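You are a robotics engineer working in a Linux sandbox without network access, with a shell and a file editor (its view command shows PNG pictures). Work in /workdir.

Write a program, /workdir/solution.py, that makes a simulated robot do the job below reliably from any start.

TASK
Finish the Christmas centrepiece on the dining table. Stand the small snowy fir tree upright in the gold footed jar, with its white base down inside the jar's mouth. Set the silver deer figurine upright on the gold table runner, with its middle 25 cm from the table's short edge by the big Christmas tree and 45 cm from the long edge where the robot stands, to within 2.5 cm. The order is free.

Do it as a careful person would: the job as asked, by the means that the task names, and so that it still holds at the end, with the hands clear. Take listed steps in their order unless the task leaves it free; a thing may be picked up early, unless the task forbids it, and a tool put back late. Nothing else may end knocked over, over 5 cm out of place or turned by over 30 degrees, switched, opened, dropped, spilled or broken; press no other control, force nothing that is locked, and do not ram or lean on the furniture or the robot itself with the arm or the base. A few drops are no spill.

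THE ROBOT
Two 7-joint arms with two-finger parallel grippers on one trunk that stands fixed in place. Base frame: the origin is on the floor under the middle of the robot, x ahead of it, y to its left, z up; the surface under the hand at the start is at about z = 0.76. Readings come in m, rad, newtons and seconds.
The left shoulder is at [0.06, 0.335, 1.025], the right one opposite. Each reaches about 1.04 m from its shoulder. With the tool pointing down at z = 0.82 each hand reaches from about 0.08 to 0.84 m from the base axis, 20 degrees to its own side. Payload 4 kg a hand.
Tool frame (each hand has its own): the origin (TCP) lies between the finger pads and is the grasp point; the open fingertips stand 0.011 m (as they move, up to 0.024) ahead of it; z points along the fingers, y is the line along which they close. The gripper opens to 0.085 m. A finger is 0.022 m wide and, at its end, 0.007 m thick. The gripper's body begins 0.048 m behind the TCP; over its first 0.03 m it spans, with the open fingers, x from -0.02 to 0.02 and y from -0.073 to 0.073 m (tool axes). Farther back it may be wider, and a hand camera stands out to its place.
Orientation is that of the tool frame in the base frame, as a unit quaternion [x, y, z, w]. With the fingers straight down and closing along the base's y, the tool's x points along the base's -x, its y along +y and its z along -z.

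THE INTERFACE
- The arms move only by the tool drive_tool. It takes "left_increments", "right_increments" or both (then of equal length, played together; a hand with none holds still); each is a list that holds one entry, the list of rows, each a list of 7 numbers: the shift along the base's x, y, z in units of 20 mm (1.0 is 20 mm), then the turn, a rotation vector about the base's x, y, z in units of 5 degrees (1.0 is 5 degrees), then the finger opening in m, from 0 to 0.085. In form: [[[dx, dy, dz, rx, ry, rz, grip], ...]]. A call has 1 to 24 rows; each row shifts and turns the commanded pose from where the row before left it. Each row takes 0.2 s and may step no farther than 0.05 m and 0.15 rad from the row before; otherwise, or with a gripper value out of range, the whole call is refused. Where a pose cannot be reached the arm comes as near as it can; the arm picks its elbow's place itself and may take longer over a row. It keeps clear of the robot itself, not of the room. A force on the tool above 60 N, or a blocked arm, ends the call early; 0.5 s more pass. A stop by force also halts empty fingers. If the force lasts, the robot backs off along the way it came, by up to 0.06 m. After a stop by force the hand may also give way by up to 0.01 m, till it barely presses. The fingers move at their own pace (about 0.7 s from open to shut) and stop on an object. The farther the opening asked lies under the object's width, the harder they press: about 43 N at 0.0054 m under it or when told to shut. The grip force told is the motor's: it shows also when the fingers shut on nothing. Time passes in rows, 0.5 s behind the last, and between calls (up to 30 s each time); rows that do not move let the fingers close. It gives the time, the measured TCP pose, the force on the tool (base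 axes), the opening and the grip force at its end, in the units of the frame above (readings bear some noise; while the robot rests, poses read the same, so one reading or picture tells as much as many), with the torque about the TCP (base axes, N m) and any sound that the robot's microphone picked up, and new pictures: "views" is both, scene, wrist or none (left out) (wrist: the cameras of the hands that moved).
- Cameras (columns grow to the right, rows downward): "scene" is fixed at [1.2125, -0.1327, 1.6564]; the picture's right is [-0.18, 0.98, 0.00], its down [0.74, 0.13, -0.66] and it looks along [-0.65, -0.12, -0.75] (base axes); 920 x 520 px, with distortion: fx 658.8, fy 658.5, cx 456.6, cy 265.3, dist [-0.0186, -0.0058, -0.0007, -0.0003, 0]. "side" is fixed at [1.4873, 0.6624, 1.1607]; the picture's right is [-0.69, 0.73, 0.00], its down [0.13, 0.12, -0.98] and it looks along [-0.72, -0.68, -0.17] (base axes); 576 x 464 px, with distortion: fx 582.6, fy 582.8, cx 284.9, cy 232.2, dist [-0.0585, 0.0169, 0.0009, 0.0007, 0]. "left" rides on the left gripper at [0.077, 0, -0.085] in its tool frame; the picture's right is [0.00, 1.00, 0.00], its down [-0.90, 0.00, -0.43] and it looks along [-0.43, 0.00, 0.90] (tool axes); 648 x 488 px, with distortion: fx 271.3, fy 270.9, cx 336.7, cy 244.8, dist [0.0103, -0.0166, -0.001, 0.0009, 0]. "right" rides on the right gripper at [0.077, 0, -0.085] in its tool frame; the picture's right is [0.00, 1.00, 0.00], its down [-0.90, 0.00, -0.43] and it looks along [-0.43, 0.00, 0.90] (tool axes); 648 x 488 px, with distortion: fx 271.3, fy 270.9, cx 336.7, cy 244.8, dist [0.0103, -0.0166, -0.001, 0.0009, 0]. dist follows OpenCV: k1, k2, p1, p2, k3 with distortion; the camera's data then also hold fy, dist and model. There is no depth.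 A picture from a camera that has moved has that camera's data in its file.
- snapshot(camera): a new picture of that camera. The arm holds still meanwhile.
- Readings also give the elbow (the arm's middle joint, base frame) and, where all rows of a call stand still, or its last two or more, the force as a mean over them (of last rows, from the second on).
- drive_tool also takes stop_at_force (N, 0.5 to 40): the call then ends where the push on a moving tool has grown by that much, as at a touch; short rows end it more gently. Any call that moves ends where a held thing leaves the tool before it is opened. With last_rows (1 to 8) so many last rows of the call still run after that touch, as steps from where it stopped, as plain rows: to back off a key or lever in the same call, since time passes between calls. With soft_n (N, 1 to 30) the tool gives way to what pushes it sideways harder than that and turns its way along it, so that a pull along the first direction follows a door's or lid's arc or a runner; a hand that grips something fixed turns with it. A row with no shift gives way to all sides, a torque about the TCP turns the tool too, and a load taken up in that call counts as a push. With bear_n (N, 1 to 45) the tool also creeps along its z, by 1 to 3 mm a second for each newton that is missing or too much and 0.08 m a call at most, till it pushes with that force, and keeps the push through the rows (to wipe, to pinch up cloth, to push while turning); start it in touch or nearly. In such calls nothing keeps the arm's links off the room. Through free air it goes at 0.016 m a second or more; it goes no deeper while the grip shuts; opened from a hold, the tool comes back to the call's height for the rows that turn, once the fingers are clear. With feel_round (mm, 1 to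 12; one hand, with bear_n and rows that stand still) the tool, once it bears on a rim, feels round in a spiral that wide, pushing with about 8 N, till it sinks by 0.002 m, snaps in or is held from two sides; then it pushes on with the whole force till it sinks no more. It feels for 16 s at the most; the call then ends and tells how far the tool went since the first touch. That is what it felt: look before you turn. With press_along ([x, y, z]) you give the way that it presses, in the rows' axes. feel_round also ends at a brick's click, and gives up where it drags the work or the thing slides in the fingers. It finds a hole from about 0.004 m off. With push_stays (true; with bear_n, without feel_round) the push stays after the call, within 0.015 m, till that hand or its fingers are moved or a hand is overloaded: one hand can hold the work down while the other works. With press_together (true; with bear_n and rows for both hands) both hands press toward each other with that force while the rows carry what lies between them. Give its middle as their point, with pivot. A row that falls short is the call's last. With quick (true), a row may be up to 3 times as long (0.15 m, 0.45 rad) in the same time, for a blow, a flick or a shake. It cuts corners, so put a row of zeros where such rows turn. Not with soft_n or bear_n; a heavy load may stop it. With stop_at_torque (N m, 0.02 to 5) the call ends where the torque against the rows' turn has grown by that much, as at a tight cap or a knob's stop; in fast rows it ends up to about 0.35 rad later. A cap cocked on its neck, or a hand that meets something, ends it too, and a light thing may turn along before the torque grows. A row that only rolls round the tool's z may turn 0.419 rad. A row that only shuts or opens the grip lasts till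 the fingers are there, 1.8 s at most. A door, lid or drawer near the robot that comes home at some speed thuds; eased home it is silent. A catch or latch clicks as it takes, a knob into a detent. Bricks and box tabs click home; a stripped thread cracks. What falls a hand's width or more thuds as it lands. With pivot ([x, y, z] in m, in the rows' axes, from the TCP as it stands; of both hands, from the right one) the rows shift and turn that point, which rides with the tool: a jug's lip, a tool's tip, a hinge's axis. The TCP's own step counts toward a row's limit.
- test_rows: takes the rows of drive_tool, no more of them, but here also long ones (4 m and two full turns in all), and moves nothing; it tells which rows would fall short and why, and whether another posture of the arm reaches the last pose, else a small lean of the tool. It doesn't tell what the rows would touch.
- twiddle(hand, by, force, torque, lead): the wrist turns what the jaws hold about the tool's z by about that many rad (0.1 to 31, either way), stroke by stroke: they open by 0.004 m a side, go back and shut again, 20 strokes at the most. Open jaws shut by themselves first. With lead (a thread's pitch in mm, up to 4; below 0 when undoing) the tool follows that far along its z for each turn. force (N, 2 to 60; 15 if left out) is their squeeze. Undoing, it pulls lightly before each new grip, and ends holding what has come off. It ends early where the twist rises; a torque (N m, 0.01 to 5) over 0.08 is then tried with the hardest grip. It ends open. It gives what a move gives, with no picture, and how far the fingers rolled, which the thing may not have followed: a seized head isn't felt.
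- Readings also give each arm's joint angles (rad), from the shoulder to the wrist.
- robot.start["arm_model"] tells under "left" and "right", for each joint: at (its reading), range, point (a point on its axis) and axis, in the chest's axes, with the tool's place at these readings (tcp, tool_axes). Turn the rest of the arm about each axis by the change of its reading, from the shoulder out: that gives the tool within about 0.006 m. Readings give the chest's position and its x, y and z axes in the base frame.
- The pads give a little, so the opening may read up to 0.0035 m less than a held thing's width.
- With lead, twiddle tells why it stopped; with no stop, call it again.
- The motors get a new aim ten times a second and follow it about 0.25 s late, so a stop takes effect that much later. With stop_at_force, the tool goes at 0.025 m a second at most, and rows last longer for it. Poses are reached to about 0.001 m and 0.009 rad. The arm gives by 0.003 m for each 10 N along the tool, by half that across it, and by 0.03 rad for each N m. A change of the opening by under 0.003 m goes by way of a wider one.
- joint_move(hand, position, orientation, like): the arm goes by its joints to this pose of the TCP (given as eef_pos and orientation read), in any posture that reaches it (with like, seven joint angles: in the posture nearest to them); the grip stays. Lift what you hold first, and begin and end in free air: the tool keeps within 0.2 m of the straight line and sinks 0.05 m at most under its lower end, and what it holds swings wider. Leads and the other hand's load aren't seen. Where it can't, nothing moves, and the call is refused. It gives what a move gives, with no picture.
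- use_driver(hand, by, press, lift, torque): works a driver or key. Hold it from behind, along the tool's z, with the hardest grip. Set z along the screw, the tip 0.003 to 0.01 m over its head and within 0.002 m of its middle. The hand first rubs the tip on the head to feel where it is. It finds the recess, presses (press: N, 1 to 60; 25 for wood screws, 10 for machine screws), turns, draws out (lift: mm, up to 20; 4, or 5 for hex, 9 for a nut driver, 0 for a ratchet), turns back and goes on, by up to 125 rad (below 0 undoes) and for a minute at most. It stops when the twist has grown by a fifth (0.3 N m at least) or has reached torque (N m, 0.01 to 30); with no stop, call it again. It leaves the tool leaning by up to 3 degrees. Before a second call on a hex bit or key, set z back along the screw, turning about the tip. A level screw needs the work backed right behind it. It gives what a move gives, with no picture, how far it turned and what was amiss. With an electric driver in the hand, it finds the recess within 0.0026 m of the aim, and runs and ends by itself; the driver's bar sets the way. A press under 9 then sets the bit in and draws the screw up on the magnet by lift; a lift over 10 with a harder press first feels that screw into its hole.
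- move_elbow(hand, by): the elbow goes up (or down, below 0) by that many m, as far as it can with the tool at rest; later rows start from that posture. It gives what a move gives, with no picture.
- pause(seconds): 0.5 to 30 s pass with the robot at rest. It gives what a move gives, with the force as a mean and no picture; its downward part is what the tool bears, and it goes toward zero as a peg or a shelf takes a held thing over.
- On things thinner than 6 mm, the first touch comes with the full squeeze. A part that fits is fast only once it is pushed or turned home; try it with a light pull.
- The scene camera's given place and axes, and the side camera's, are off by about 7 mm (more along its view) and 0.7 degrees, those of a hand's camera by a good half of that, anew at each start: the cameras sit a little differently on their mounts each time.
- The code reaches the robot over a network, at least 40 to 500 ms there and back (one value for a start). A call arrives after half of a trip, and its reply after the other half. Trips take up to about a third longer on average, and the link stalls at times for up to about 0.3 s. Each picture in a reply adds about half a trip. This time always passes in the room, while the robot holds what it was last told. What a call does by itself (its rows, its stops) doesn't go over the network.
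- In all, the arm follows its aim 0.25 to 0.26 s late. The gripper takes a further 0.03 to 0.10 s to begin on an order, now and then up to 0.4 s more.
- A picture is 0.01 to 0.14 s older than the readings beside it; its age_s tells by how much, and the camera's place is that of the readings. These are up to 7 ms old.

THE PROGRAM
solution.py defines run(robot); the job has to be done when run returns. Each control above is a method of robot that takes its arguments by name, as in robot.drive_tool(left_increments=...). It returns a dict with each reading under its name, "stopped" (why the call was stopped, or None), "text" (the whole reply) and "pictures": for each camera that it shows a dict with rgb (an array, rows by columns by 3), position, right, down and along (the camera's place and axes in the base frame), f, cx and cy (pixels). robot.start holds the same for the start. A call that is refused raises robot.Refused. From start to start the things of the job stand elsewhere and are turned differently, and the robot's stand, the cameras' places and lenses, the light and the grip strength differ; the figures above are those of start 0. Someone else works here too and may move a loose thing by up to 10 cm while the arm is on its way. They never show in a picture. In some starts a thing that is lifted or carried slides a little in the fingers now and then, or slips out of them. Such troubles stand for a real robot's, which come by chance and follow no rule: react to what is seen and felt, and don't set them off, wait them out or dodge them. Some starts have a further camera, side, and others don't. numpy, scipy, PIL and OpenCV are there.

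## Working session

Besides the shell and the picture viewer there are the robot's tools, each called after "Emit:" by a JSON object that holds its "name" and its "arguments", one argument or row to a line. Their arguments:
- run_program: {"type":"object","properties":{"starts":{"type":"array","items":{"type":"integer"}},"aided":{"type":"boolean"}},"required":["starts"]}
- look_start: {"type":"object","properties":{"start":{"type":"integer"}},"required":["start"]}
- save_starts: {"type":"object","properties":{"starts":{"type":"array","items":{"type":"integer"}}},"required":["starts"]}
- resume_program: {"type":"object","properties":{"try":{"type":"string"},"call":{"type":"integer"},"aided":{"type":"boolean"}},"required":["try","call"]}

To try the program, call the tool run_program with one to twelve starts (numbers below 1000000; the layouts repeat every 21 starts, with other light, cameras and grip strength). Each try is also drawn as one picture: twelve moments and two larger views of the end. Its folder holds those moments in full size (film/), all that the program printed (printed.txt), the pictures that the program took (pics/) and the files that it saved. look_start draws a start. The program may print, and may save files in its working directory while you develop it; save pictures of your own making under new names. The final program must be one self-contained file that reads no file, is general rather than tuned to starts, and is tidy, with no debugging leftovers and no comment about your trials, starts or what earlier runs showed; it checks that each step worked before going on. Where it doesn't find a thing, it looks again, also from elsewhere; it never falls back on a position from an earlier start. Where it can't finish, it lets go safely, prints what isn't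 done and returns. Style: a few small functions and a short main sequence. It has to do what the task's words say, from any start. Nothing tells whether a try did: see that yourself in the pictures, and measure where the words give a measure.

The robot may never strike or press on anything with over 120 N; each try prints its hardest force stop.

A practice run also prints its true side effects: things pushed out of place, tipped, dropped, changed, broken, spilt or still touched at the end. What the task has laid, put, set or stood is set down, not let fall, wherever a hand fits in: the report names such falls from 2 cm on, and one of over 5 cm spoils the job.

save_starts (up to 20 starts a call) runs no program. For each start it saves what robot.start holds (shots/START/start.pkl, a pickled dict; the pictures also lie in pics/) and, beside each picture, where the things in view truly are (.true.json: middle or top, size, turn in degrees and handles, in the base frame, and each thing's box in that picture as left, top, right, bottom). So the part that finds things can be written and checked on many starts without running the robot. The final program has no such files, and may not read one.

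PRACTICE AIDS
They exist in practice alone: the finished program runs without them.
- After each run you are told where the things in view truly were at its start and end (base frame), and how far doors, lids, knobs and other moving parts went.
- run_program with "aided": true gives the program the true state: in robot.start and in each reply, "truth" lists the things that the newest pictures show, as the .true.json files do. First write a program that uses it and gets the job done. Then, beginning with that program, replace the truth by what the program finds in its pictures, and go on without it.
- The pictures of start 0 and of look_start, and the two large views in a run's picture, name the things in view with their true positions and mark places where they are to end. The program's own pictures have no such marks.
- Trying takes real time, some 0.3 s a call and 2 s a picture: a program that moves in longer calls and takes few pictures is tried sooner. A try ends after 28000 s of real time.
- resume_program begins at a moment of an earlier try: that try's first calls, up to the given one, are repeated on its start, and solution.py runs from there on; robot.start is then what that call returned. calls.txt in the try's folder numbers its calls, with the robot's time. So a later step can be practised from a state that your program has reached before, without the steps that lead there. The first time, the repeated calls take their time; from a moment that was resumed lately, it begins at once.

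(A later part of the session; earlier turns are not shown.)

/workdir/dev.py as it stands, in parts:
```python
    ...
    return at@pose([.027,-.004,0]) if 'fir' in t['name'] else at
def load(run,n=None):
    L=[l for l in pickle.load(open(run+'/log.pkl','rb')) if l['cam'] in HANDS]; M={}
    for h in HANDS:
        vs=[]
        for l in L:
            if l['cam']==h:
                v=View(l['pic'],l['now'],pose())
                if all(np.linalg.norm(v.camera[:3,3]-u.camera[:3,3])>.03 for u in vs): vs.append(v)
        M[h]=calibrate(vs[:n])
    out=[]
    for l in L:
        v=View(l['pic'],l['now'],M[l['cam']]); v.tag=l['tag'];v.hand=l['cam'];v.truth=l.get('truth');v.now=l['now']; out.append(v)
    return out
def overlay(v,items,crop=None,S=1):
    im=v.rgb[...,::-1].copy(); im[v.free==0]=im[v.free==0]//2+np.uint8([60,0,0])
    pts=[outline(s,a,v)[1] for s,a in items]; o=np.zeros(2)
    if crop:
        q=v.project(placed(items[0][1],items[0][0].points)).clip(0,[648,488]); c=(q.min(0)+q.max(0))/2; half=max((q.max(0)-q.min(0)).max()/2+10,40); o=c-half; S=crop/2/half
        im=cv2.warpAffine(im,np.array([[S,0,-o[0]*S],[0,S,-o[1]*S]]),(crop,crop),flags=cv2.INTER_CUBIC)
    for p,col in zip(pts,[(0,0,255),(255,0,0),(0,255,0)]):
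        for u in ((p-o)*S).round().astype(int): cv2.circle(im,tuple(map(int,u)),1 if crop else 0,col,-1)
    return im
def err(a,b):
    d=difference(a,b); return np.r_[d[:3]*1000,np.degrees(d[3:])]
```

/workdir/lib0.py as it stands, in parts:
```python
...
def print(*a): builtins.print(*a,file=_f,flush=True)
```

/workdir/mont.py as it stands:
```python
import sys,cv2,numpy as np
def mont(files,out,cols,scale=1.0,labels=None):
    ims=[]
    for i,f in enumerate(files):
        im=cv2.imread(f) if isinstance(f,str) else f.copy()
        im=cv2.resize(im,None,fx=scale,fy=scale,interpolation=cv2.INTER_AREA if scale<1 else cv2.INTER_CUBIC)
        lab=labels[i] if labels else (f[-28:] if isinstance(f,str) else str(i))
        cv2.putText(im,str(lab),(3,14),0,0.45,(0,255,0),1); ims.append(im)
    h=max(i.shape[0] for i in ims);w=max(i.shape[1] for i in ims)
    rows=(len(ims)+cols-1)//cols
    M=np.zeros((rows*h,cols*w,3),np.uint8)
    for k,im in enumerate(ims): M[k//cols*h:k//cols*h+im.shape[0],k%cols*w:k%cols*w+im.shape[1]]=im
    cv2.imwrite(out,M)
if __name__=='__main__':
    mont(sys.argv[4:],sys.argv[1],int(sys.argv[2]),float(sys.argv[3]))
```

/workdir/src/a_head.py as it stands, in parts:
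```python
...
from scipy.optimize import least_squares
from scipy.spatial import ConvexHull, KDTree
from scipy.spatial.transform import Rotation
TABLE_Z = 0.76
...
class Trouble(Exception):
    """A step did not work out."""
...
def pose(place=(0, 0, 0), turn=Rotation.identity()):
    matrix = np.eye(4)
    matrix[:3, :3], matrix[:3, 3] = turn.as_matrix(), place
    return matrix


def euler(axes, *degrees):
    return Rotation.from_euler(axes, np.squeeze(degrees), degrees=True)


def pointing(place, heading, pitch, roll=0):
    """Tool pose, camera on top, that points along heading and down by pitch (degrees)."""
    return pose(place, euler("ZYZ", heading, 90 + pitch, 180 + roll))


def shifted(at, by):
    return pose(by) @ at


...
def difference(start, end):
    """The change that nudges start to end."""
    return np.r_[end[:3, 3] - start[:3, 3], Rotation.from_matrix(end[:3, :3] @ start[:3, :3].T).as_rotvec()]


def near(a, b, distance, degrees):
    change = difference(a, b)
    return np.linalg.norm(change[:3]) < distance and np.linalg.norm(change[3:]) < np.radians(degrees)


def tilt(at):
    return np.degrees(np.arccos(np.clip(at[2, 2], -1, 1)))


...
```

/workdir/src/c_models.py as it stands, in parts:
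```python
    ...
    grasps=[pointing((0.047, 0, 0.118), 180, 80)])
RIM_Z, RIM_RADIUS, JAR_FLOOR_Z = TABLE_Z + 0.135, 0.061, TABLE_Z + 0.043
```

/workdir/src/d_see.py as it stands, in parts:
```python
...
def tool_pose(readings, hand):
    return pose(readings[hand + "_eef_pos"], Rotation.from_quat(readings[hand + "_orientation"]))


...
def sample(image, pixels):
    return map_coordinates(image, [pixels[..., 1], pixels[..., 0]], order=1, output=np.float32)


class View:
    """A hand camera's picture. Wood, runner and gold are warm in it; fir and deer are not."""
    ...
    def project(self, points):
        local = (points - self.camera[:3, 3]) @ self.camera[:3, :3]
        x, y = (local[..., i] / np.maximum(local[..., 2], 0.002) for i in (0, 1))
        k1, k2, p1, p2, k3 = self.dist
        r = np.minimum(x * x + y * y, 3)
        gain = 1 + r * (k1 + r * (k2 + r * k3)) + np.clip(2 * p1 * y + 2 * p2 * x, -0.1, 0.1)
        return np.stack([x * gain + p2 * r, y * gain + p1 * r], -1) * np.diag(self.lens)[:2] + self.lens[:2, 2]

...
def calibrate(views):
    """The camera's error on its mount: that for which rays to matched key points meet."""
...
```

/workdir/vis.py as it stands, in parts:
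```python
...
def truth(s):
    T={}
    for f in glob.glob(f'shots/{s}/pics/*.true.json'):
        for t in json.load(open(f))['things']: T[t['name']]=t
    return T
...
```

View /workdir/v/a.png

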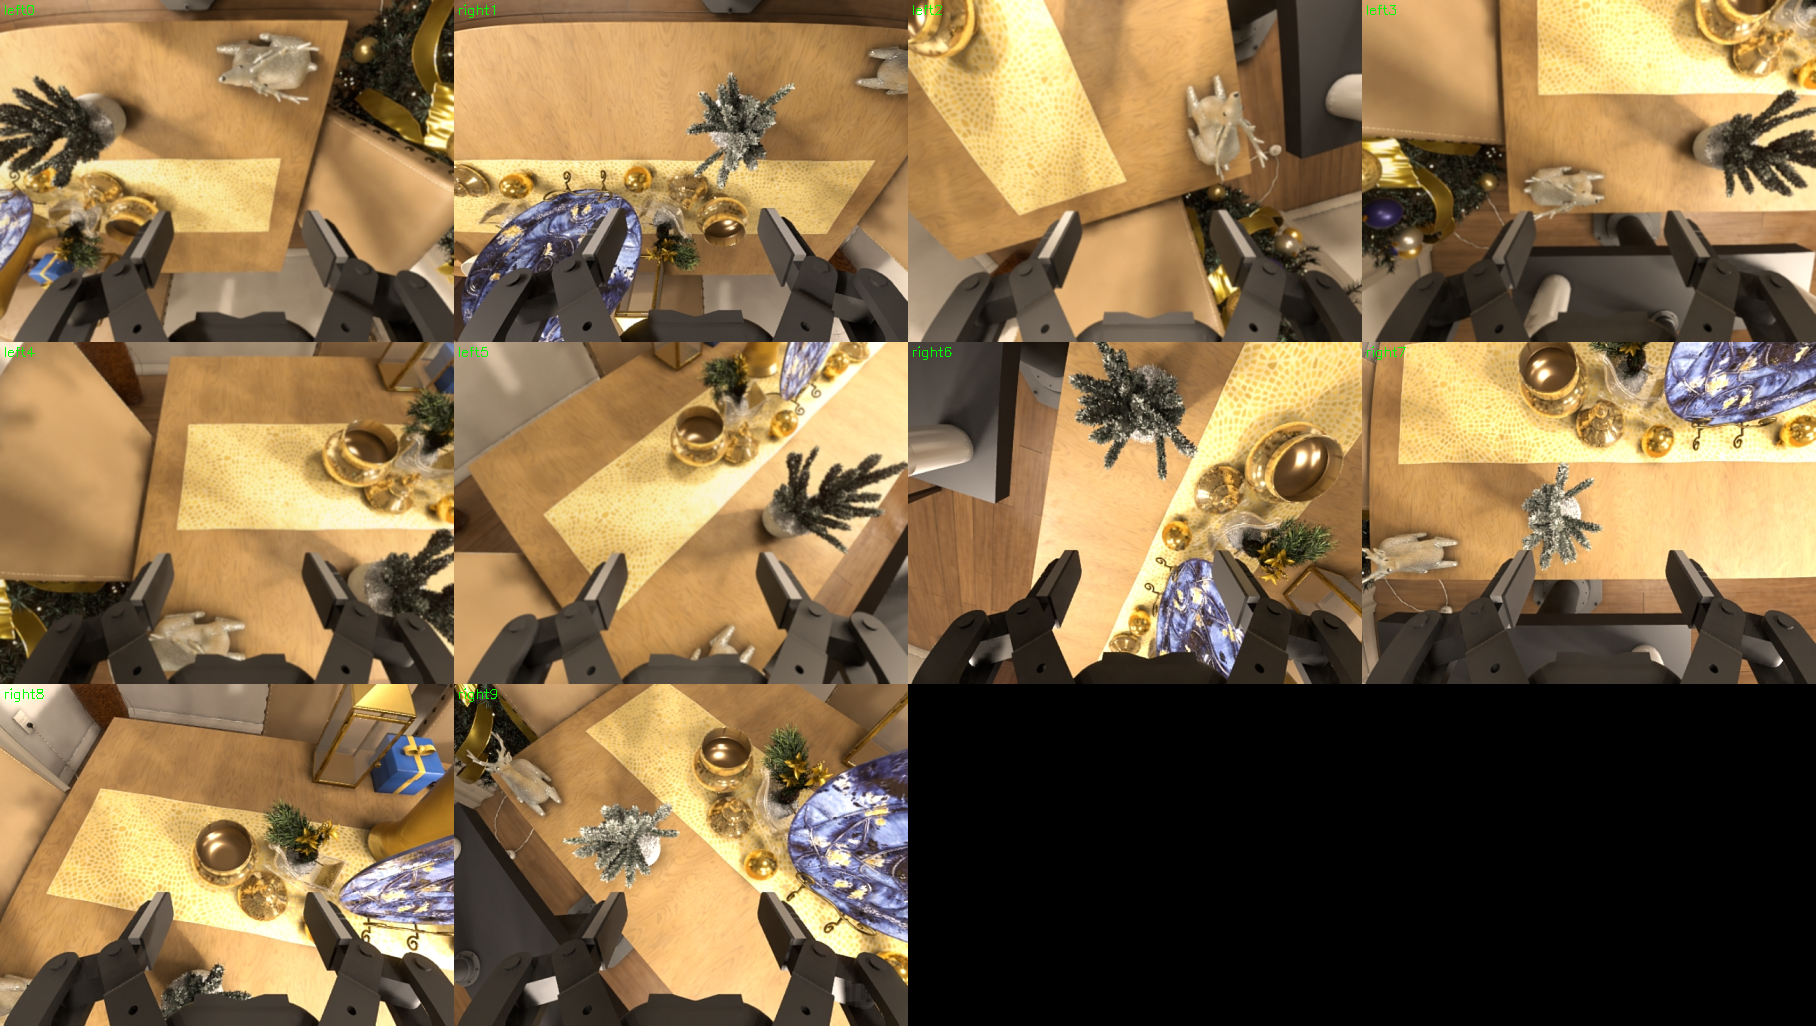

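```bash
cd /workdir && cat > src/e_table.py <<'EOF'
def level_edges(views, low, high, z):
    """A 1 mm grid at height z, and the edges that the views show there (as doubled angles)."""
    x, y = np.meshgrid(*map(np.arange, low, high, [0.001] * 2), indexing="ij")
    grid, total = np.dstack([x, y, np.full_like(x, z)]), 0
    for view in views:
        pixels = view.project(grid)
        along_x, along_y = np.gradient(sample(view.light, pixels))
        slope = (along_x + 1j * along_y) * (sample(cv2.erode(view.free, np.ones((9, 9)), borderValue=0), pixels) > 0.9)
        total = total + slope ** 2 / (abs(slope) ** 2 + 0.025 ** 2) / len(views)
    return grid, total


def find_jar(views, low, high):
    """The middle of the jar's floor, from the circle of its rim."""
    grid, field = level_edges(views, low, high, RIM_Z)
    spoke = np.add.outer(np.arange(-70, 71), 1j * np.arange(-70, 71))
    ring = np.exp(-((abs(spoke) - 1000 * RIM_RADIUS) / 1.5) ** 2 - 2j * np.angle(spoke))
    score = fftconvolve(field, ring / abs(ring).sum(), "same").real
    find_jar.score = score
    if score.max() < 0.1:
        raise Trouble("the jar was not found")
    top = np.maximum(score - 0.9 * score.max(), 0)
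    return np.r_[np.average(grid.reshape(-1, 3), 0, top.ravel())[:2], JAR_FLOOR_Z]


def find_corner(views):
    """Pose of the table's near left corner: x along the short edge, -y along the long one."""
    grid, field = level_edges(views, (0.1, -0.6), (1.2, 0.7), TABLE_Z)
    points, field = grid[abs(field) > 0.03], field[abs(field) > 0.03]
    best = (0, None)
    for yaw in np.arange(-15, 15, 0.2):
        x, y, _ = euler("z", -yaw).apply(points).T
        across = (field * np.exp(-2j * np.radians(yaw))).real
        long_edge, xs = np.histogram(x, np.arange(0.0995, 0.52, 0.002), weights=across)
        short_edge, ys = np.histogram(y, np.arange(0.0995, 0.7, 0.002), weights=-across)
        strength = np.sqrt(long_edge.max() * short_edge.max())
        if strength > best[0]:
            corner = xs[long_edge.argmax()] + 0.001, ys[short_edge.argmax()] + 0.001, TABLE_Z
            best = strength, pose(turn=euler("z", yaw)) @ pose(corner)
            find_corner.dbg = strength, long_edge, short_edge
    if best[0] < 50:
        raise Trouble("the table's edges were not found")
    return best[1]


EOF
sed -i 's/^from scipy.spatial import ConvexHull/from scipy.signal import fftconvolve\nfrom scipy.spatial import ConvexHull/' src/a_head.py
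sed -i 's/TABLE_Z + 0.135, 0.061,/TABLE_Z + 0.136, 0.0585,/' src/c_models.py
cat >> dev.py <<'EOF'
def corner_true(s):
    c=truth(s%21)['table runner']['own_corners'][0]; return np.array([round((c[0]-.323)*20)/20,round((c[1]+.095)*20)/20,.76])
EOF
cat > t10.py <<'EOF'
from dev import *
D=pickle.load(open('D.pkl','rb'));ims=[]
def second(h):
    h=h.copy();i=h.argmax();m=h[i];h[max(i-5,0):i+6]=0;return round(m),round(h.max())
for s,V in D.items():
    S=[v for v in V if v.tag=='survey']
    if not S: continue
    t0=time.time();c=find_corner(S);t1=time.time();j=find_jar(S,(.5,-.5),(1.05,.25));ct=corner_true(s)
    sc=find_jar.score.copy();i=np.unravel_index(sc.argmax(),sc.shape);m=sc.max();sc[i[0]-12:i[0]+12,i[1]-12:i[1]+12]=0
    print(s,err(pose(ct),c),round(find_corner.dbg[0]),second(find_corner.dbg[1]),second(find_corner.dbg[2]),(j-ct-[.49,-.548,.043])*1000,round(m,2),round(sc.max(),2),round(t1-t0,1),round(time.time()-t1,1))
    g,f=level_edges(S,(.1,-.6),(1.2,.7),.76); ims.append((np.dstack([f.real,abs(f.imag),-f.real])*600).clip(0,255).astype(np.uint8))
mont(ims,'v/a.png',2,.6)
EOF
python t10.py
```

```text
4 [ 0.5 -1.5  0.   0.   0.  -0. ] 572 (552, 169) (594, 203) [-0.6  1.   0. ] 0.42 0.13 7.6 0.8
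9 [-0.7 -4.5  0.   0.   0.   0.2] 528 (452, 116) (618, 205) [0.6 0.3 0. ] 0.42 0.13 8.0 0.8
15 [ 0.5 -3.5  0.   0.   0.  -0. ] 492 (541, 154) (447, 207) [ 0.  -0.4  0. ] 0.41 0.12 9.5 0.9
17 [ 0.5 -1.5  0.   0.   0.  -0. ] 538 (493, 165) (587, 189) [-1.1  0.2  0. ] 0.32 0.1 9.6 0.5
```

View /workdir/v/a.png

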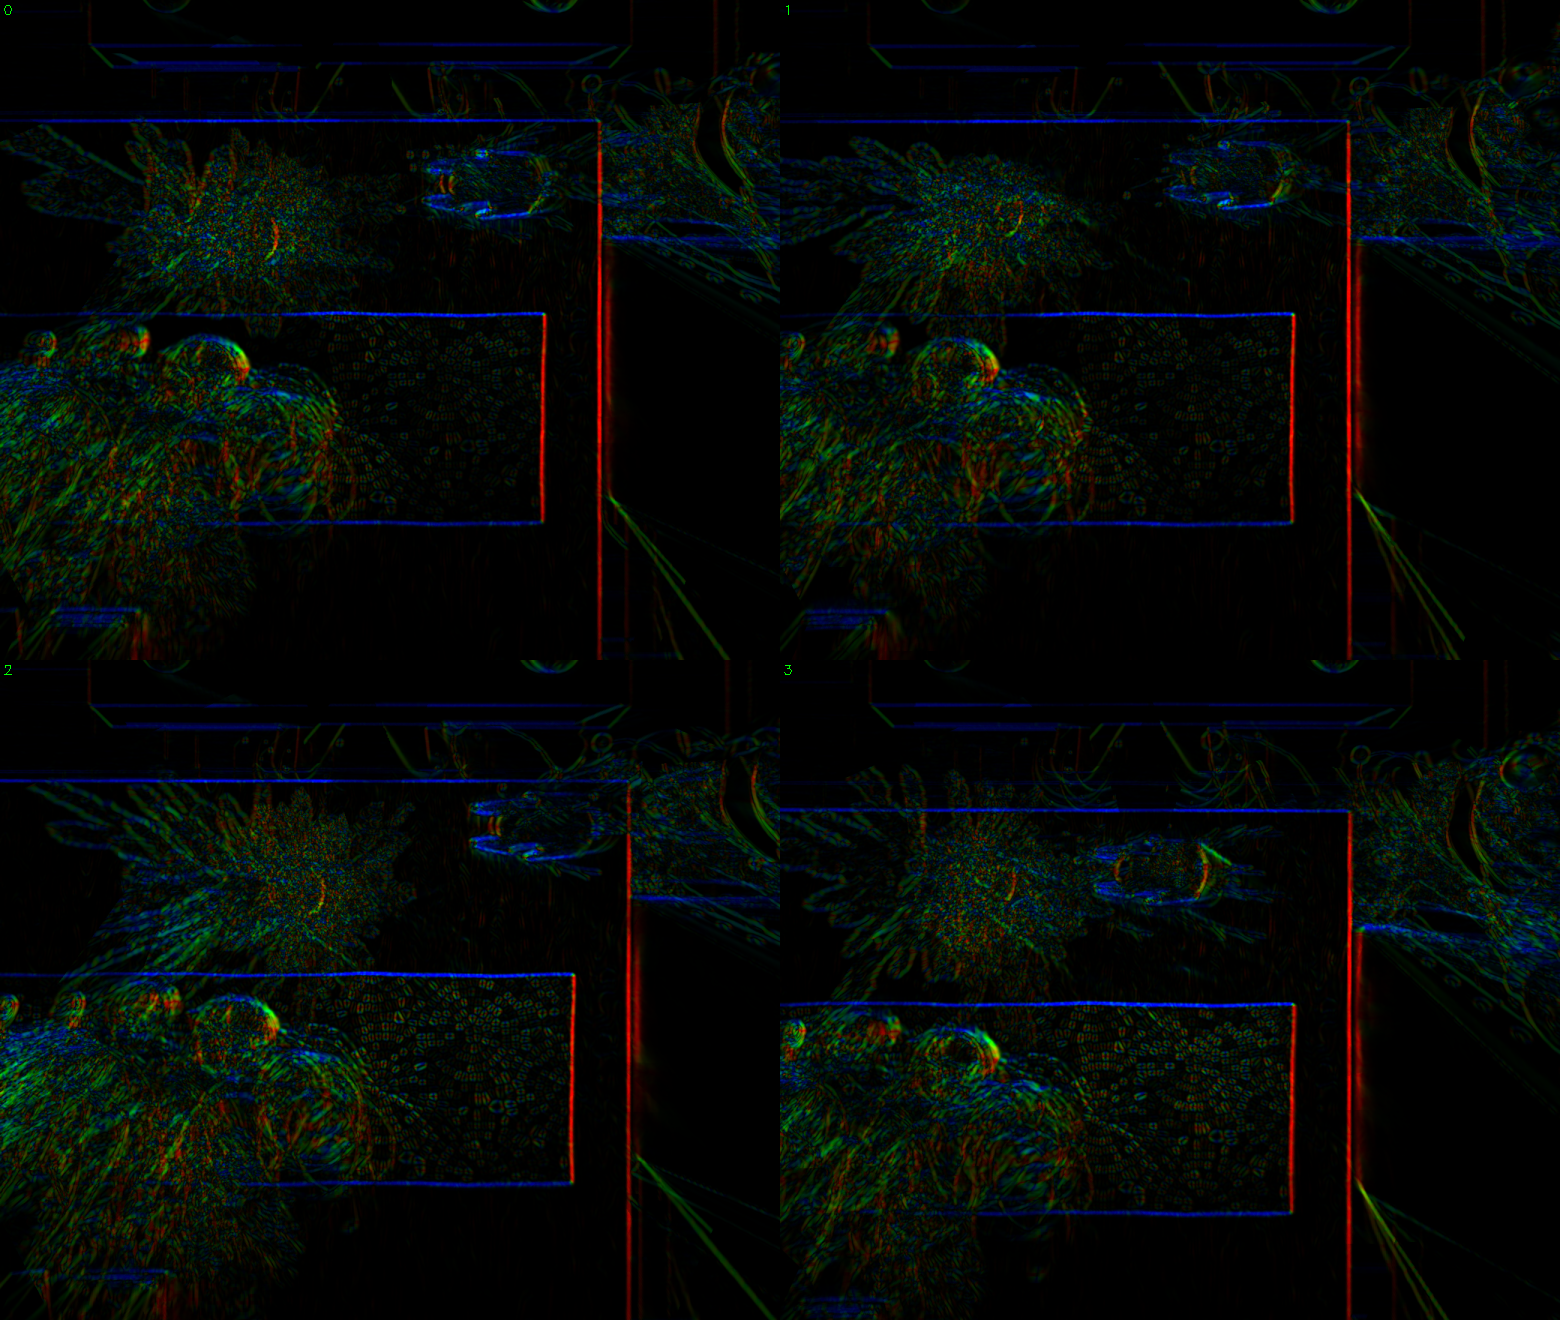

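```bash
cd /workdir && cat > src/f_arms.py <<'EOF'
# ---------------------------------------------------------------- moving

POSTURE = {"left": [0, 0.13, -0.44, 1.34, 0.09, 1.6, 2.72], "right": [-0.26, 0.17, -0.77, 1.33, 0.16, 1.61, 2.65]}
TOUR = {"left": [pointing((0.42, 0.22, 1.17), 0, 80, 180), pointing((0.52, 0.22, 1.13), 70, 90, 180),
                 pointing((0.42, 0.2, 1.17), 0, 70), pointing((0.5, 0.2, 1.12), 0, 45),
                 pointing((0.55, 0.18, 1.15), -45, 45)],
        "right": [pointing((0.42, -0.2, 1.17), 0, 80, 180), pointing((0.52, -0.2, 1.15), -70, 90, 180),
                  pointing((0.45, -0.2, 1.17), 0, 65), pointing((0.64, -0.15, 1.15), 10, 45),
                  pointing((0.47, -0.3, 1.15), 45, 50)]}


class Arms:
    """The robot, with its latest readings and what each hand was last told."""

    def __init__(self, robot):
        self.robot, self.readings = robot, robot.start
        self.aim = {hand: self.tool(hand) for hand in HANDS}
        self.grip = dict.fromkeys(HANDS, OPEN)
        self.mount = dict.fromkeys(HANDS, pose())

    def tool(self, hand):
        return tool_pose(self.readings, hand)

    def rows(self, hand, changes):
        rows = [np.r_[change[:3] / 0.02, np.degrees(change[3:]) / 5, self.grip[hand]].tolist() for change in changes]
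        return {hand + "_increments": [rows]}

    def can(self, hand, path):
        return self.robot.test_rows(**self.rows(hand, map(difference, [self.aim[hand]] + path, path)))

    def drive(self, hand, target, step=0.04, **stop):
        """Go straight to the target in rows of this length. Tells whether the hand got there."""
        change = difference(self.aim[hand], target)
        count = int(max(np.linalg.norm(change[:3]), np.linalg.norm(change[3:]) / 3.5) / step) + 1
        for done in range(0, count, 24):
            self.readings = self.robot.drive_tool(**self.rows(hand, [change / count] * min(24, count - done)), **stop)
            if self.readings["stopped"]:
                break
        arrived = not self.readings["stopped"] and near(self.tool(hand), target, 0.008, 3)
        self.aim[hand] = target if arrived else self.tool(hand)
        return arrived

    def swing(self, hand, target, like):
        self.readings = self.robot.joint_move(hand=hand, position=target[:3, 3].tolist(), like=like,
                                              orientation=Rotation.from_matrix(target[:3, :3]).as_quat().tolist())
        self.aim[hand] = self.tool(hand)

    def fingers(self, hand, opening):
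        self.grip[hand] = opening
        self.drive(hand, self.aim[hand])

    def shoot(self, hand):
        self.readings = self.robot.pause(seconds=0.5)
        return self.robot.snapshot(camera=hand)["pictures"][hand], self.readings

    def look(self, hand):
        return View(*self.shoot(hand), self.mount[hand])


def survey(arms):
    """Look over the table with both hands, and calibrate their cameras on the way."""
    views = []
    for hand in HANDS:
        arms.drive(hand, shifted(arms.aim[hand], UP * (1.17 - arms.aim[hand][2, 3])))
    for hand in HANDS:
        arms.swing(hand, TOUR[hand][0], POSTURE[hand])
    for hand in HANDS:
        shots = []
        for stop in TOUR[hand]:
            arms.drive(hand, stop)
            shots.append(arms.shoot(hand))
        arms.mount[hand] = calibrate([View(*shot, pose()) for shot in shots])
        views += [View(*shot, arms.mount[hand]) for shot in shots]
    return views


EOF
cat > dbg.py <<'EOF'

# ---- development instrumentation
import pickle as _pk, time as _time, traceback as _tb
_out=open('out.txt','w'); _LOG=[]; _TAG=['survey']
np.set_printoptions(precision=3,suppress=True,linewidth=200)
def log(*a): print(*a,file=_out,flush=True)
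def _err(a,b):
    d=difference(a,b); return np.r_[d[:3]*1000,np.degrees(d[3:])].round(1)
def _show(at): return '%s hd %.0f p %.0f'%(at[:3,3].round(3),np.degrees(np.arctan2(at[1,2],at[0,2])),np.degrees(np.arcsin(-at[2,2])))
def _thing(at): return '%s yaw %.0f tilt %.1f'%(at[:3,3].round(4),np.degrees(np.arctan2(at[1,0],at[0,0])),tilt(at))
_drive,_shoot,_swing=Arms.drive,Arms.shoot,Arms.swing
def _d(s,h,t,*a,**k):
    r=_drive(s,h,t,*a,**k); n=s.readings
    log('  %.0f'%n['t'],h,_show(t),'OK' if r else 'FAIL '+str(n['stopped']),_err(t,s.tool(h)),'F',n[h+'_ft_force'],'gap',n[h+'_finger_gap'],'q',np.round(n[h+'_joint angles'],1),k or '',[l for l in n['text'].split('\n') if 'sound' in l.lower() or 'heard' in l.lower()] or '')
    return r
def _w(s,h,t,*a,**k):
    r=_swing(s,h,t,*a,**k); n=s.readings
    log('  %.0f'%n['t'],h,'SWING',_show(t),n['stopped'],_err(t,s.tool(h)),'q',np.round(n[h+'_joint angles'],1)); return r
def _s(s,h):
    p,n=_shoot(s,h); q=dict(p); q['rgb']=cv2.imencode('.png',p['rgb'])[1]
    _LOG.append(dict(tag=_TAG[0],cam=h,pic=q,mount=s.mount,now={k:v for k,v in n.items() if k not in('pictures','truth')})); log('  shot',len(_LOG)-1,h); return p,n
Arms.drive,Arms.shoot,Arms.swing=_d,_s,_w
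_locate=locate
def locate(shape,views,*a,**k):
    t=_time.process_time(); r=_locate(shape,views,*a,**k); log('LOCATE',shape.name,len(views),_thing(r[0]),'q %.2f'%r[1],'%.1fs'%(_time.process_time()-t))
    _LOG[-1].setdefault('found',[]).append((shape.name,len(views),r)); return r
_run=run
def run(robot):
    try: _run(robot)
    except Exception: log(_tb.format_exc()); print('CRASH')
    finally: _pk.dump(_LOG,open('log.pkl','wb'))
EOF
cat > mk.sh <<'EOF'
#!/bin/sh
cat /workdir/src/[a-y]_*.py $1 /workdir/dbg.py > /workdir/solution.py
EOF
chmod +x mk.sh
cat > p3.py <<'EOF'
def run(robot):
    arms=Arms(robot); survey(arms)
    for path in([pointing((.5,-.2,1.1),0,45),pointing((.84,-.2,1.16),10,40)],[pointing((.5,-.2,1.1),0,45),pointing((1.1,-.2,1.16),10,40),pointing((.5,-.2,1.1),0,45)],[pointing((.55,.18,1.15),45,45)]):
        r=arms.can('right',path); log({k:v for k,v in r.items() if k not in('truth',)})
    log({k:v for k,v in arms.readings.items() if k not in('truth',)})
EOF
./mk.sh p3.py
python - <<'EOF'
import re
s=open('/workdir/dev.py').read()
a=s.index('def load');b=s.index('def overlay')
s=s[:a]+'''def load(run):
    out=[]
    for l in pickle.load(open(run+'/log.pkl','rb')):
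        p=dict(l['pic']); p['rgb']=cv2.imdecode(p['rgb'],1)
        v=View(p,l['now'],l['mount'][l['cam']]); v.tag=l['tag'];v.hand=l['cam'];v.truth=l.get('truth');v.now=l['now'];v.found=l.get('found',[]); out.append(v)
    return out
'''+s[b:]
open('/workdir/dev.py','w').write(s)
EOF
df -h /workdir | tail -1; python -c "
from dev import *
np.set_printoptions(precision=3)
for s in range(21):
    T=truth(s);f=T['small snowy fir tree'];d=T['deer figurine'];print(s,corner_true(s)[:2],f['centre'][:2],f['yaw'],d['centre'][:2])"
```

```text
/dev/vda        252G  2.7G   79G   4% /
0 [0.35 0.35] [0.553, -0.172] -90.0 [0.418, 0.036]
1 [0.25 0.35] [0.453, -0.172] -90.0 [0.309, 0.179]
2 [0.35 0.4 ] [0.553, -0.122] -90.0 [0.469, 0.164]
3 [0.3  0.35] [0.503, -0.172] -90.0 [0.355, 0.128]
4 [0.3 0.4] [0.464, -0.173] 1.0 [0.408, 0.204]
5 [0.3  0.35] [0.39, -0.24] 85.0 [0.411, 0.18]
6 [0.25 0.4 ] [0.342, -0.176] 175.0 [0.308, 0.136]
7 [0.3  0.45] [0.503, -0.072] -90.0 [0.348, 0.153]
8 [0.25 0.4 ] [0.407, -0.196] 103.0 [0.324, 0.108]
9 [0.3  0.35] [0.478, -0.232] -176.0 [0.392, 0.143]
10 [0.3 0.4] [0.421, -0.178] 74.0 [0.373, 0.056]
11 [0.3  0.35] [0.502, -0.173] -90.0 [0.367, 0.028]
12 [0.25 0.35] [0.453, -0.172] -90.0 [0.289, 0.131]
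13 [0.3 0.4] [0.402, -0.206] 87.0 [0.402, 0.197]
14 [0.25 0.35] [0.453, -0.172] -90.0 [0.339, 0.091]
15 [0.3  0.45] [0.471, -0.126] 76.0 [0.377, 0.283]
16 [0.3 0.4] [0.43, -0.18] 71.0 [0.342, 0.17]
17 [0.35 0.35] [0.469, -0.217] -84.0 [0.451, 0.02]
18 [0.35 0.4 ] [0.553, -0.122] -90.0 [0.432, 0.222]
19 [0.3  0.35] [0.421, -0.25] 89.0 [0.358, 0.027]
20 [0.35 0.4 ] [0.466, -0.181] 74.0 [0.402, 0.142]
```

Emit:
{"name": "run_program", "arguments": {
  "starts": [0,1,3,6,7,8,10,11],
  "aided": true
}}

```text
start 0: the program ran to its end; ended at 43 s after 37 calls; force stops 0; side effects: none; picture: runs/010_start0/film.png
truly, at the start (base frame, m): small snowy fir tree middle [0.553, -0.172, 0.905], turned -90.0 degrees; jar top [0.84, -0.198, 0.803], turned -90.0 degrees; deer figurine middle [0.418, 0.036, 0.844], turned -90.0 degrees; table runner middle [0.846, -0.663, 0.761], its own corners [[0.673, 0.255, 0.761], [0.672, -1.577, 0.761], [1.017, -1.579, 0.761], [1.017, 0.252, 0.761]], 100% lying open; glitter bauble middle [0.496, 0.463, 1.035], turned -11.0 degrees; hammered ball ornament middle [0.716, -0.447, 0.798], turned -120.0 degrees; jar lid middle [0.77, -0.307, 0.816], turned -50.0 degrees
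truly, at the end (base frame, m): small snowy fir tree middle [0.553, -0.172, 0.905], turned -90.0 degrees; jar top [0.84, -0.198, 0.803], turned -90.0 degrees; deer figurine middle [0.418, 0.036, 0.844], turned -90.0 degrees; table runner middle [0.846, -0.663, 0.761], its own corners [[0.673, 0.255, 0.761], [0.672, -1.577, 0.761], [1.017, -1.579, 0.761], [1.017, 0.252, 0.761]], 100% lying open; glitter bauble middle [0.496, 0.463, 1.035], turned -11.0 degrees; hammered ball ornament middle [0.716, -0.447, 0.798], turned -120.0 degrees

start 1: the program ran to its end; ended at 45 s after 37 calls; force stops 0; side effects: none; picture: runs/010_start1/film.png
truly, at the start (base frame, m): small snowy fir tree middle [0.453, -0.172, 0.905], turned -90.0 degrees; deer figurine middle [0.309, 0.179, 0.844], turned -90.0 degrees; table runner middle [0.746, -0.663, 0.761], its own corners [[0.572, 0.255, 0.761], [0.572, -1.576, 0.761], [0.917, -1.579, 0.761], [0.917, 0.252, 0.761]], 100% lying open; glitter bauble middle [0.396, 0.463, 1.035], turned -11.0 degrees; jar lid middle [0.67, -0.307, 0.816], turned -50.0 degrees; footed jar middle [0.74, -0.198, 0.829], turned -90.0 degrees; pine sprig middle [0.781, -0.353, 0.913], turned -115.0 degrees; hammered ball ornament middle [0.616, -0.447, 0.798], turned -120.0 degrees
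truly, at the end (base frame, m): small snowy fir tree middle [0.453, -0.172, 0.905], turned -90.0 degrees; jar top [0.74, -0.198, 0.803], turned -90.0 degrees; deer figurine middle [0.309, 0.179, 0.844], turned -90.0 degrees; table runner middle [0.746, -0.663, 0.761], its own corners [[0.572, 0.255, 0.761], [0.572, -1.576, 0.761], [0.917, -1.579, 0.761], [0.917, 0.252, 0.761]], 100% lying open; glitter bauble middle [0.396, 0.463, 1.035], turned -11.0 degrees; pine sprig middle [0.781, -0.353, 0.913], turned -115.0 degrees; hammered ball ornament middle [0.616, -0.447, 0.798], turned -120.0 degrees; jar lid middle [0.67, -0.307, 0.816], turned -50.0 degrees; marbled platter middle [0.704, -0.609, 0.986], turned -87.0 degrees; footed jar middle [0.74, -0.198, 0.829], turned -90.0 degrees; tuft of snow batting middle [0.766, -0.382, 0.823]; bauble middle [0.532, 0.601, 1.322], turned 10.0 degrees

start 3: the program ran to its end; ended at 45 s after 37 calls; force stops 0; side effects: none; picture: runs/010_start3/film.png
truly, at the start (base frame, m): small snowy fir tree middle [0.503, -0.172, 0.905], turned -90.0 degrees; jar top [0.79, -0.198, 0.803], turned -90.0 degrees; deer figurine middle [0.355, 0.128, 0.844], turned -90.0 degrees; table runner middle [0.796, -0.663, 0.761], its own corners [[0.623, 0.255, 0.761], [0.622, -1.577, 0.761], [0.967, -1.579, 0.761], [0.967, 0.252, 0.761]], 100% lying open; glitter bauble middle [0.446, 0.463, 1.035], turned -11.0 degrees; bauble middle [0.344, 0.561, 0.912], turned -28.0 degrees; jar lid middle [0.72, -0.307, 0.816], turned -50.0 degrees; footed jar middle [0.79, -0.198, 0.829], turned -90.0 degrees
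truly, at the end (base frame, m): small snowy fir tree middle [0.503, -0.172, 0.905], turned -90.0 degrees; jar top [0.79, -0.198, 0.803], turned -90.0 degrees; deer figurine middle [0.355, 0.128, 0.844], turned -90.0 degrees; table runner middle [0.796, -0.663, 0.761], its own corners [[0.623, 0.255, 0.761], [0.622, -1.577, 0.761], [0.967, -1.579, 0.761], [0.967, 0.252, 0.761]], 100% lying open; glitter bauble middle [0.446, 0.463, 1.035], turned -11.0 degrees; pine sprig middle [0.831, -0.353, 0.913], turned -115.0 degrees; hammered ball ornament middle [0.666, -0.447, 0.798], turned -120.0 degrees; jar lid middle [0.72, -0.307, 0.816], turned -50.0 degrees; bauble middle [0.582, 0.601, 1.322], turned 10.0 degrees

start 6: the program ran to its end; ended at 46 s after 37 calls; force stops 0; side effects: none; picture: runs/010_start6/film.png
truly, at the start (base frame, m): small snowy fir tree middle [0.342, -0.176, 0.905], turned 175.0 degrees; deer figurine middle [0.308, 0.136, 0.844], turned -90.0 degrees; table runner middle [0.746, -0.613, 0.761], its own corners [[0.573, 0.305, 0.761], [0.572, -1.527, 0.761], [0.917, -1.529, 0.761], [0.917, 0.302, 0.761]], 100% lying open; hammered ball ornament middle [0.616, -0.397, 0.798], turned -120.0 degrees; jar lid middle [0.67, -0.257, 0.816], turned -50.0 degrees; pine sprig middle [0.781, -0.303, 0.913], turned -115.0 degrees; glitter bauble middle [0.396, 0.513, 1.035], turned -11.0 degrees; footed jar middle [0.74, -0.148, 0.829], turned -90.0 degrees; tuft of snow batting middle [0.766, -0.332, 0.823]; toy sleigh middle [0.757, -0.349, 0.831], turned -115.0 degrees; marbled platter middle [0.704, -0.559, 0.986], turned -87.0 degrees; plate easel middle [0.677, -0.56, 0.925], turned -87.0 degrees
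truly, at the end (base frame, m): small snowy fir tree middle [0.342, -0.176, 0.905], turned 175.0 degrees; deer figurine middle [0.308, 0.136, 0.844], turned -90.0 degrees; table runner middle [0.746, -0.613, 0.761], its own corners [[0.573, 0.305, 0.761], [0.572, -1.527, 0.761], [0.917, -1.529, 0.761], [0.917, 0.302, 0.761]], 100% lying open; pine sprig middle [0.781, -0.303, 0.913], turned -115.0 degrees; marbled platter middle [0.704, -0.559, 0.986], turned -87.0 degrees; hammered ball ornament middle [0.616, -0.397, 0.798], turned -120.0 degrees; glitter bauble middle [0.396, 0.513, 1.035], turned -11.0 degrees; jar lid middle [0.67, -0.257, 0.816], turned -50.0 degrees; tuft of snow batting middle [0.766, -0.332, 0.823]; plate easel middle [0.677, -0.56, 0.925], turned -87.0 degrees; toy sleigh middle [0.757, -0.349, 0.831], turned -115.0 degrees

start 7: the program ran to its end; ended at 59 s after 37 calls; force stops 0; side effects: none; picture: runs/010_start7/film.png
truly, at the start (base frame, m): small snowy fir tree middle [0.503, -0.072, 0.905], turned -90.0 degrees; jar top [0.79, -0.098, 0.803], turned -90.0 degrees; deer figurine middle [0.348, 0.153, 0.844], turned -90.0 degrees; table runner middle [0.796, -0.563, 0.761], its own corners [[0.623, 0.355, 0.761], [0.622, -1.477, 0.761], [0.967, -1.479, 0.761], [0.967, 0.352, 0.761]], 100% lying open; glitter bauble middle [0.446, 0.563, 1.035], turned -11.0 degrees; jar lid middle [0.72, -0.207, 0.816], turned -50.0 degrees; pine sprig middle [0.831, -0.253, 0.913], turned -115.0 degrees; hammered ball ornament middle [0.666, -0.347, 0.798], turned -120.0 degrees; footed jar middle [0.79, -0.098, 0.829], turned -90.0 degrees; tuft of snow batting middle [0.816, -0.282, 0.823]; toy sleigh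 middle [0.807, -0.299, 0.831], turned -115.0 degrees; bauble middle [0.344, 0.661, 0.912], turned -28.0 degrees; marbled platter middle [0.754, -0.509, 0.986], turned -87.0 degrees
truly, at the end (base frame, m): small snowy fir tree middle [0.503, -0.072, 0.905], turned -90.0 degrees; jar top [0.79, -0.098, 0.803], turned -90.0 degrees; deer figurine middle [0.348, 0.153, 0.844], turned -90.0 degrees; table runner middle [0.796, -0.563, 0.761], its own corners [[0.623, 0.355, 0.761], [0.622, -1.477, 0.761], [0.967, -1.479, 0.761], [0.967, 0.352, 0.761]], 100% lying open; marbled platter middle [0.754, -0.509, 0.986], turned -87.0 degrees; hammered ball ornament middle [0.666, -0.347, 0.798], turned -120.0 degrees; glitter bauble middle [0.446, 0.563, 1.035], turned -11.0 degrees; pine sprig middle [0.831, -0.253, 0.913], turned -115.0 degrees; plate easel middle [0.727, -0.51, 0.925], turned -87.0 degrees; jar lid middle [0.72, -0.207, 0.816], turned -50.0 degrees

start 8: the program ran to its end; ended at 53 s after 37 calls; force stops 0; side effects: none; picture: runs/010_start8/film.png
truly, at the start (base frame, m): small snowy fir tree middle [0.407, -0.196, 0.905], turned 103.0 degrees; deer figurine middle [0.324, 0.108, 0.844], turned -90.0 degrees; table runner middle [0.746, -0.613, 0.761], its own corners [[0.572, 0.305, 0.761], [0.572, -1.526, 0.761], [0.917, -1.529, 0.761], [0.917, 0.302, 0.761]], 100% lying open; glitter bauble middle [0.396, 0.513, 1.035], turned -11.0 degrees; jar lid middle [0.67, -0.257, 0.816], turned -50.0 degrees; footed jar middle [0.74, -0.148, 0.829], turned -90.0 degrees; pine sprig middle [0.781, -0.303, 0.913], turned -115.0 degrees; hammered ball ornament middle [0.616, -0.397, 0.798], turned -120.0 degrees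; tuft of snow batting middle [0.766, -0.332, 0.823]
truly, at the end (base frame, m): small snowy fir tree middle [0.407, -0.196, 0.905], turned 103.0 degrees; deer figurine middle [0.324, 0.108, 0.844], turned -90.0 degrees; table runner middle [0.746, -0.613, 0.761], its own corners [[0.572, 0.305, 0.761], [0.572, -1.526, 0.761], [0.917, -1.529, 0.761], [0.917, 0.302, 0.761]], 100% lying open; pine sprig middle [0.781, -0.303, 0.913], turned -115.0 degrees; marbled platter middle [0.704, -0.559, 0.986], turned -87.0 degrees; hammered ball ornament middle [0.616, -0.397, 0.798], turned -120.0 degrees; glitter bauble middle [0.396, 0.513, 1.035], turned -11.0 degrees; jar lid middle [0.67, -0.257, 0.816], turned -50.0 degrees; tuft of snow batting middle [0.766, -0.332, 0.823]; plate easel middle [0.677, -0.56, 0.925], turned -87.0 degrees; toy sleigh middle [0.757, -0.349, 0.831], turned -115.0 degrees

start 10: the program ran to its end; ended at 58 s after 37 calls; force stops 0; side effects: none; picture: runs/010_start10/film.png
truly, at the start (base frame, m): small snowy fir tree middle [0.421, -0.178, 0.905], turned 74.0 degrees; jar top [0.79, -0.148, 0.803], turned -90.0 degrees; deer figurine middle [0.373, 0.056, 0.844], turned -90.0 degrees; table runner middle [0.796, -0.613, 0.761], its own corners [[0.622, 0.305, 0.761], [0.622, -1.526, 0.761], [0.967, -1.529, 0.761], [0.967, 0.302, 0.761]], 100% lying open; glitter bauble middle [0.446, 0.513, 1.035], turned -11.0 degrees; hammered ball ornament middle [0.666, -0.397, 0.798], turned -120.0 degrees; jar lid middle [0.72, -0.257, 0.816], turned -50.0 degrees
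truly, at the end (base frame, m): small snowy fir tree middle [0.421, -0.178, 0.905], turned 74.0 degrees; jar top [0.79, -0.148, 0.803], turned -90.0 degrees; deer figurine middle [0.373, 0.056, 0.844], turned -90.0 degrees; table runner middle [0.796, -0.613, 0.761], its own corners [[0.622, 0.305, 0.761], [0.622, -1.526, 0.761], [0.967, -1.529, 0.761], [0.967, 0.302, 0.761]], 100% lying open; glitter bauble middle [0.446, 0.513, 1.035], turned -11.0 degrees; hammered ball ornament middle [0.666, -0.397, 0.798], turned -120.0 degrees; marbled platter middle [0.754, -0.559, 0.986], turned -87.0 degrees; pine sprig middle [0.831, -0.303, 0.913], turned -115.0 degrees; jar lid middle [0.72, -0.257, 0.816], turned -50.0 degrees

start 11: the program ran to its end; ended at 44 s after 37 calls; force stops 0; side effects: none; picture: runs/010_start11/film.png
truly, at the start (base frame, m): small snowy fir tree middle [0.502, -0.173, 0.905], turned -90.0 degrees; jar top [0.79, -0.198, 0.803], turned -90.0 degrees; deer figurine middle [0.367, 0.028, 0.844], turned -90.0 degrees; table runner middle [0.796, -0.663, 0.761], its own corners [[0.623, 0.255, 0.761], [0.622, -1.577, 0.761], [0.967, -1.579, 0.761], [0.967, 0.252, 0.761]], 100% lying open; glitter bauble middle [0.446, 0.463, 1.035], turned -11.0 degrees; jar lid middle [0.72, -0.307, 0.816], turned -50.0 degrees; footed jar middle [0.79, -0.198, 0.829], turned -90.0 degrees; hammered ball ornament middle [0.666, -0.447, 0.798], turned -120.0 degrees; pine sprig middle [0.831, -0.353, 0.913], turned -115.0 degrees; tuft of snow batting middle [0.816, -0.382, 0.823]; toy sleigh middle [0.807, -0.399, 0.831], turned -115.0 degrees
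truly, at the end (base frame, m): small snowy fir tree middle [0.503, -0.173, 0.905], turned -90.0 degrees; jar top [0.79, -0.198, 0.803], turned -90.0 degrees; deer figurine middle [0.367, 0.028, 0.844], turned -90.0 degrees; table runner middle [0.796, -0.663, 0.761], its own corners [[0.623, 0.255, 0.761], [0.622, -1.577, 0.761], [0.967, -1.579, 0.761], [0.967, 0.252, 0.761]], 100% lying open; glitter bauble middle [0.446, 0.463, 1.035], turned -11.0 degrees; pine sprig middle [0.831, -0.353, 0.913], turned -115.0 degrees; hammered ball ornament middle [0.666, -0.447, 0.798], turned -120.0 degrees; jar lid middle [0.72, -0.307, 0.816], turned -50.0 degrees
```

```bash
cd /workdir && grep -v shot runs/010_start7/out.txt | cut -c1-900; grep -c FAIL runs/010_*/out.txt
```

```text
  1 left [0.46  0.289 1.17 ] hd 0 p 90 OK [ 0.8 -1.7 -1.5 -0.1 -0.1  0. ] F [-0.5, 0.3, -0.6] gap 0.0853 q [-0.6  0.5 -1.3  1.2  0.5  1.8  2.6]  
  3 right [ 0.525 -0.139  1.17 ] hd 0 p 90 OK [-1.2  1.5  0.3  0.1 -0.1  0. ] F [-0.2, 0.4, -0.7] gap 0.0852 q [ 0.1  0.6 -0.6  0.8  0.3  1.9  2.6]  
  6 left SWING [0.42 0.22 1.17] hd 0 p 80 None [ 0.1  1.   0.2 -0.1  0.   0.1] q [-0.1  0.  -0.5  1.4  0.1  1.5  2.8]
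  9 right SWING [ 0.42 -0.2   1.17] hd 0 p 80 None [-0.4 -0.2 -0.2  0.1  0.1  0. ] q [-0.2  0.1 -0.7  1.4  0.1  1.5  2.7]
  10 left [0.42 0.22 1.17] hd 0 p 80 OK [-0.1 -0.7  0.1 -0.1  0.1 -0. ] F [0.3, -0.8, -1.1] gap 0.0853 q [-0.1  0.  -0.5  1.4  0.1  1.5  2.8]  
  15 left [0.52 0.22 1.13] hd 70 p 90 OK [-0.8 -0.9  0.9  0.1  0.2 -0.1] F [-0.3, -0.5, -1.0] gap 0.0853 q [ 0.1  0.4 -0.3  1.1  0.1  1.7  1.6]  
  20 left [0.42 0.2  1.17] hd 0 p 70 OK [-1.  -1.1  2.3 -0.2 -0.1 -0.2] F [0.3, 0.2, 0.1] gap 0.0853 q [ 0.2 -0.1 -0.2  1.6  0.1  1.3 -0.5]  
  24 left [0.5  0.2  1.12] hd 0 p 45 OK [-0.5 -0.9  0.2 -0.1  0.1 -0. ] F [-0.5, 0.8, -0.1] gap 0.0853 q [ 0.1 -0.1 -0.3  2.   0.6  0.6 -0.9]  
  29 left [0.55 0.18 1.15] hd -45 p 45 OK [ 0.3 -0.7  1.4  0.2  0.   0. ] F [0.4, -0.4, -1.2] gap 0.0853 q [ 0.2  0.1  0.3  1.7 -0.7  0.9  1.2]  
  34 right [ 0.42 -0.2   1.17] hd 0 p 80 OK [ 0.1 -0.2  0.9  0.1 -0.2  0.1] F [0.1, 0.3, -0.3] gap 0.0852 q [-0.2  0.1 -0.7  1.4  0.1  1.5  2.7]  
  39 right [ 0.52 -0.2   1.15] hd -70 p 90 OK [ 0.6  0.6 -1.4 -0.2  0.1 -0. ] F [-0.4, -0.7, -0.1] gap 0.0852 q [ 0.   0.5 -0.5  1.   0.2  1.7  1.5]  
  44 right [ 0.45 -0.2   1.17] hd 0 p 65 OK [ 1.  -0.4 -0.1  0.4  0.  -0.1] F [-0.2, -0.8, 0.0] gap 0.0852 q [ 0.  -0.1 -0.4  1.6  0.2  1.2 -0.5]  
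  48 right [ 0.64 -0.15  1.15] hd 10 p 45 OK [-0.5  0.3 -4.2  0.1  0.3  0.2] F [1.1, 0.6, 0.5] gap 0.0852 q [ 0.1  0.2 -0.4  1.6  0.4  0.6 -0.5]  
  53 right [ 0.47 -0.3   1.15] hd 45 p 50 OK [-0.2  2.1 -1.  -0.1 -0.2  0.1] F [0.3, 0.8, 0.9] gap 0.0852 q [-0.8 -0.  -0.4  1.8 -0.7  1.2  1.4]  
{'stopped': None, 'text': 'every row is in reach', 'every row is in reach': '', 'pictures': {}}
{'stopped': None, 'text': 'right hand would fall short: row 2, 3 (row 2: joint 4 at its end (1 is at the shoulder); short by 0.161 m and 0.052 rad; another posture of the arm reaches the last pose)', 'right hand would fall short': 'row 2, 3 (row 2: joint 4 at its end (1 is at the shoulder); short by 0.161 m and 0.052 rad; another posture of the arm reaches the last pose)', 'pictures': {}}
{'stopped': None, 'text': 'every row is in reach', 'every row is in reach': '', 'pictures': {}}
{'stopped': None, 'text': 't: 54.8\nleft_eef_pos: [0.5503, 0.1792, 1.151]\nleft_orientation: [0.854, -0.353, 0.353, 0.145]\nleft_ft_force: [-0.2, 0.2, -0.5]\nleft_mean force: [-0.15, -0.22, 0.02]\nleft_torque: [0.01, 0.01, 0.0]\nleft_finger_gap: 0.0853\nleft_grip_force: 0.0\nleft_joint angles: [0.25, 0.066, 0.283, 1.747, -0.75, 0.881, 1.171]\nleft_elbow: [0.0892, 0.3281, 1.4441]\nright_eef_pos: [0.47, -0.298, 1.1485]\nright_orientation: [0.867, 0.362, 0.316, -0.131]\nright_ft_force: [-0.4, -0.5, 0.8]\nright_mean force: [-0.03, -0.22, 0.28]\nright_torque: [-0.01, -0.01, 0.01]\nright_finger_gap: 0.0852\nright_grip_force: 0.0\nright_joint angles: [-0.792, -0.035, -0.386, 1.794, -0.716, 1.187, 1.408]\nright_elbow: [0.0465, -0.3243, 1.4465]\nchest position: [-0.0, 0.0, 1.0247]\nchest axes: [[1.0, 0.0, 0.0], [0.0, 1.0, 0.0], [0.0, 0.0, 1.0]]', 't': 54.8, 'left_eef_pos': [0.5503, 0.1792, 1.151]
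runs/010_start0/out.txt:0
runs/010_start1/out.txt:0
runs/010_start10/out.txt:0
runs/010_start11/out.txt:0
runs/010_start3/out.txt:0
runs/010_start6/out.txt:0
runs/010_start7/out.txt:0
runs/010_start8/out.txt:0
```

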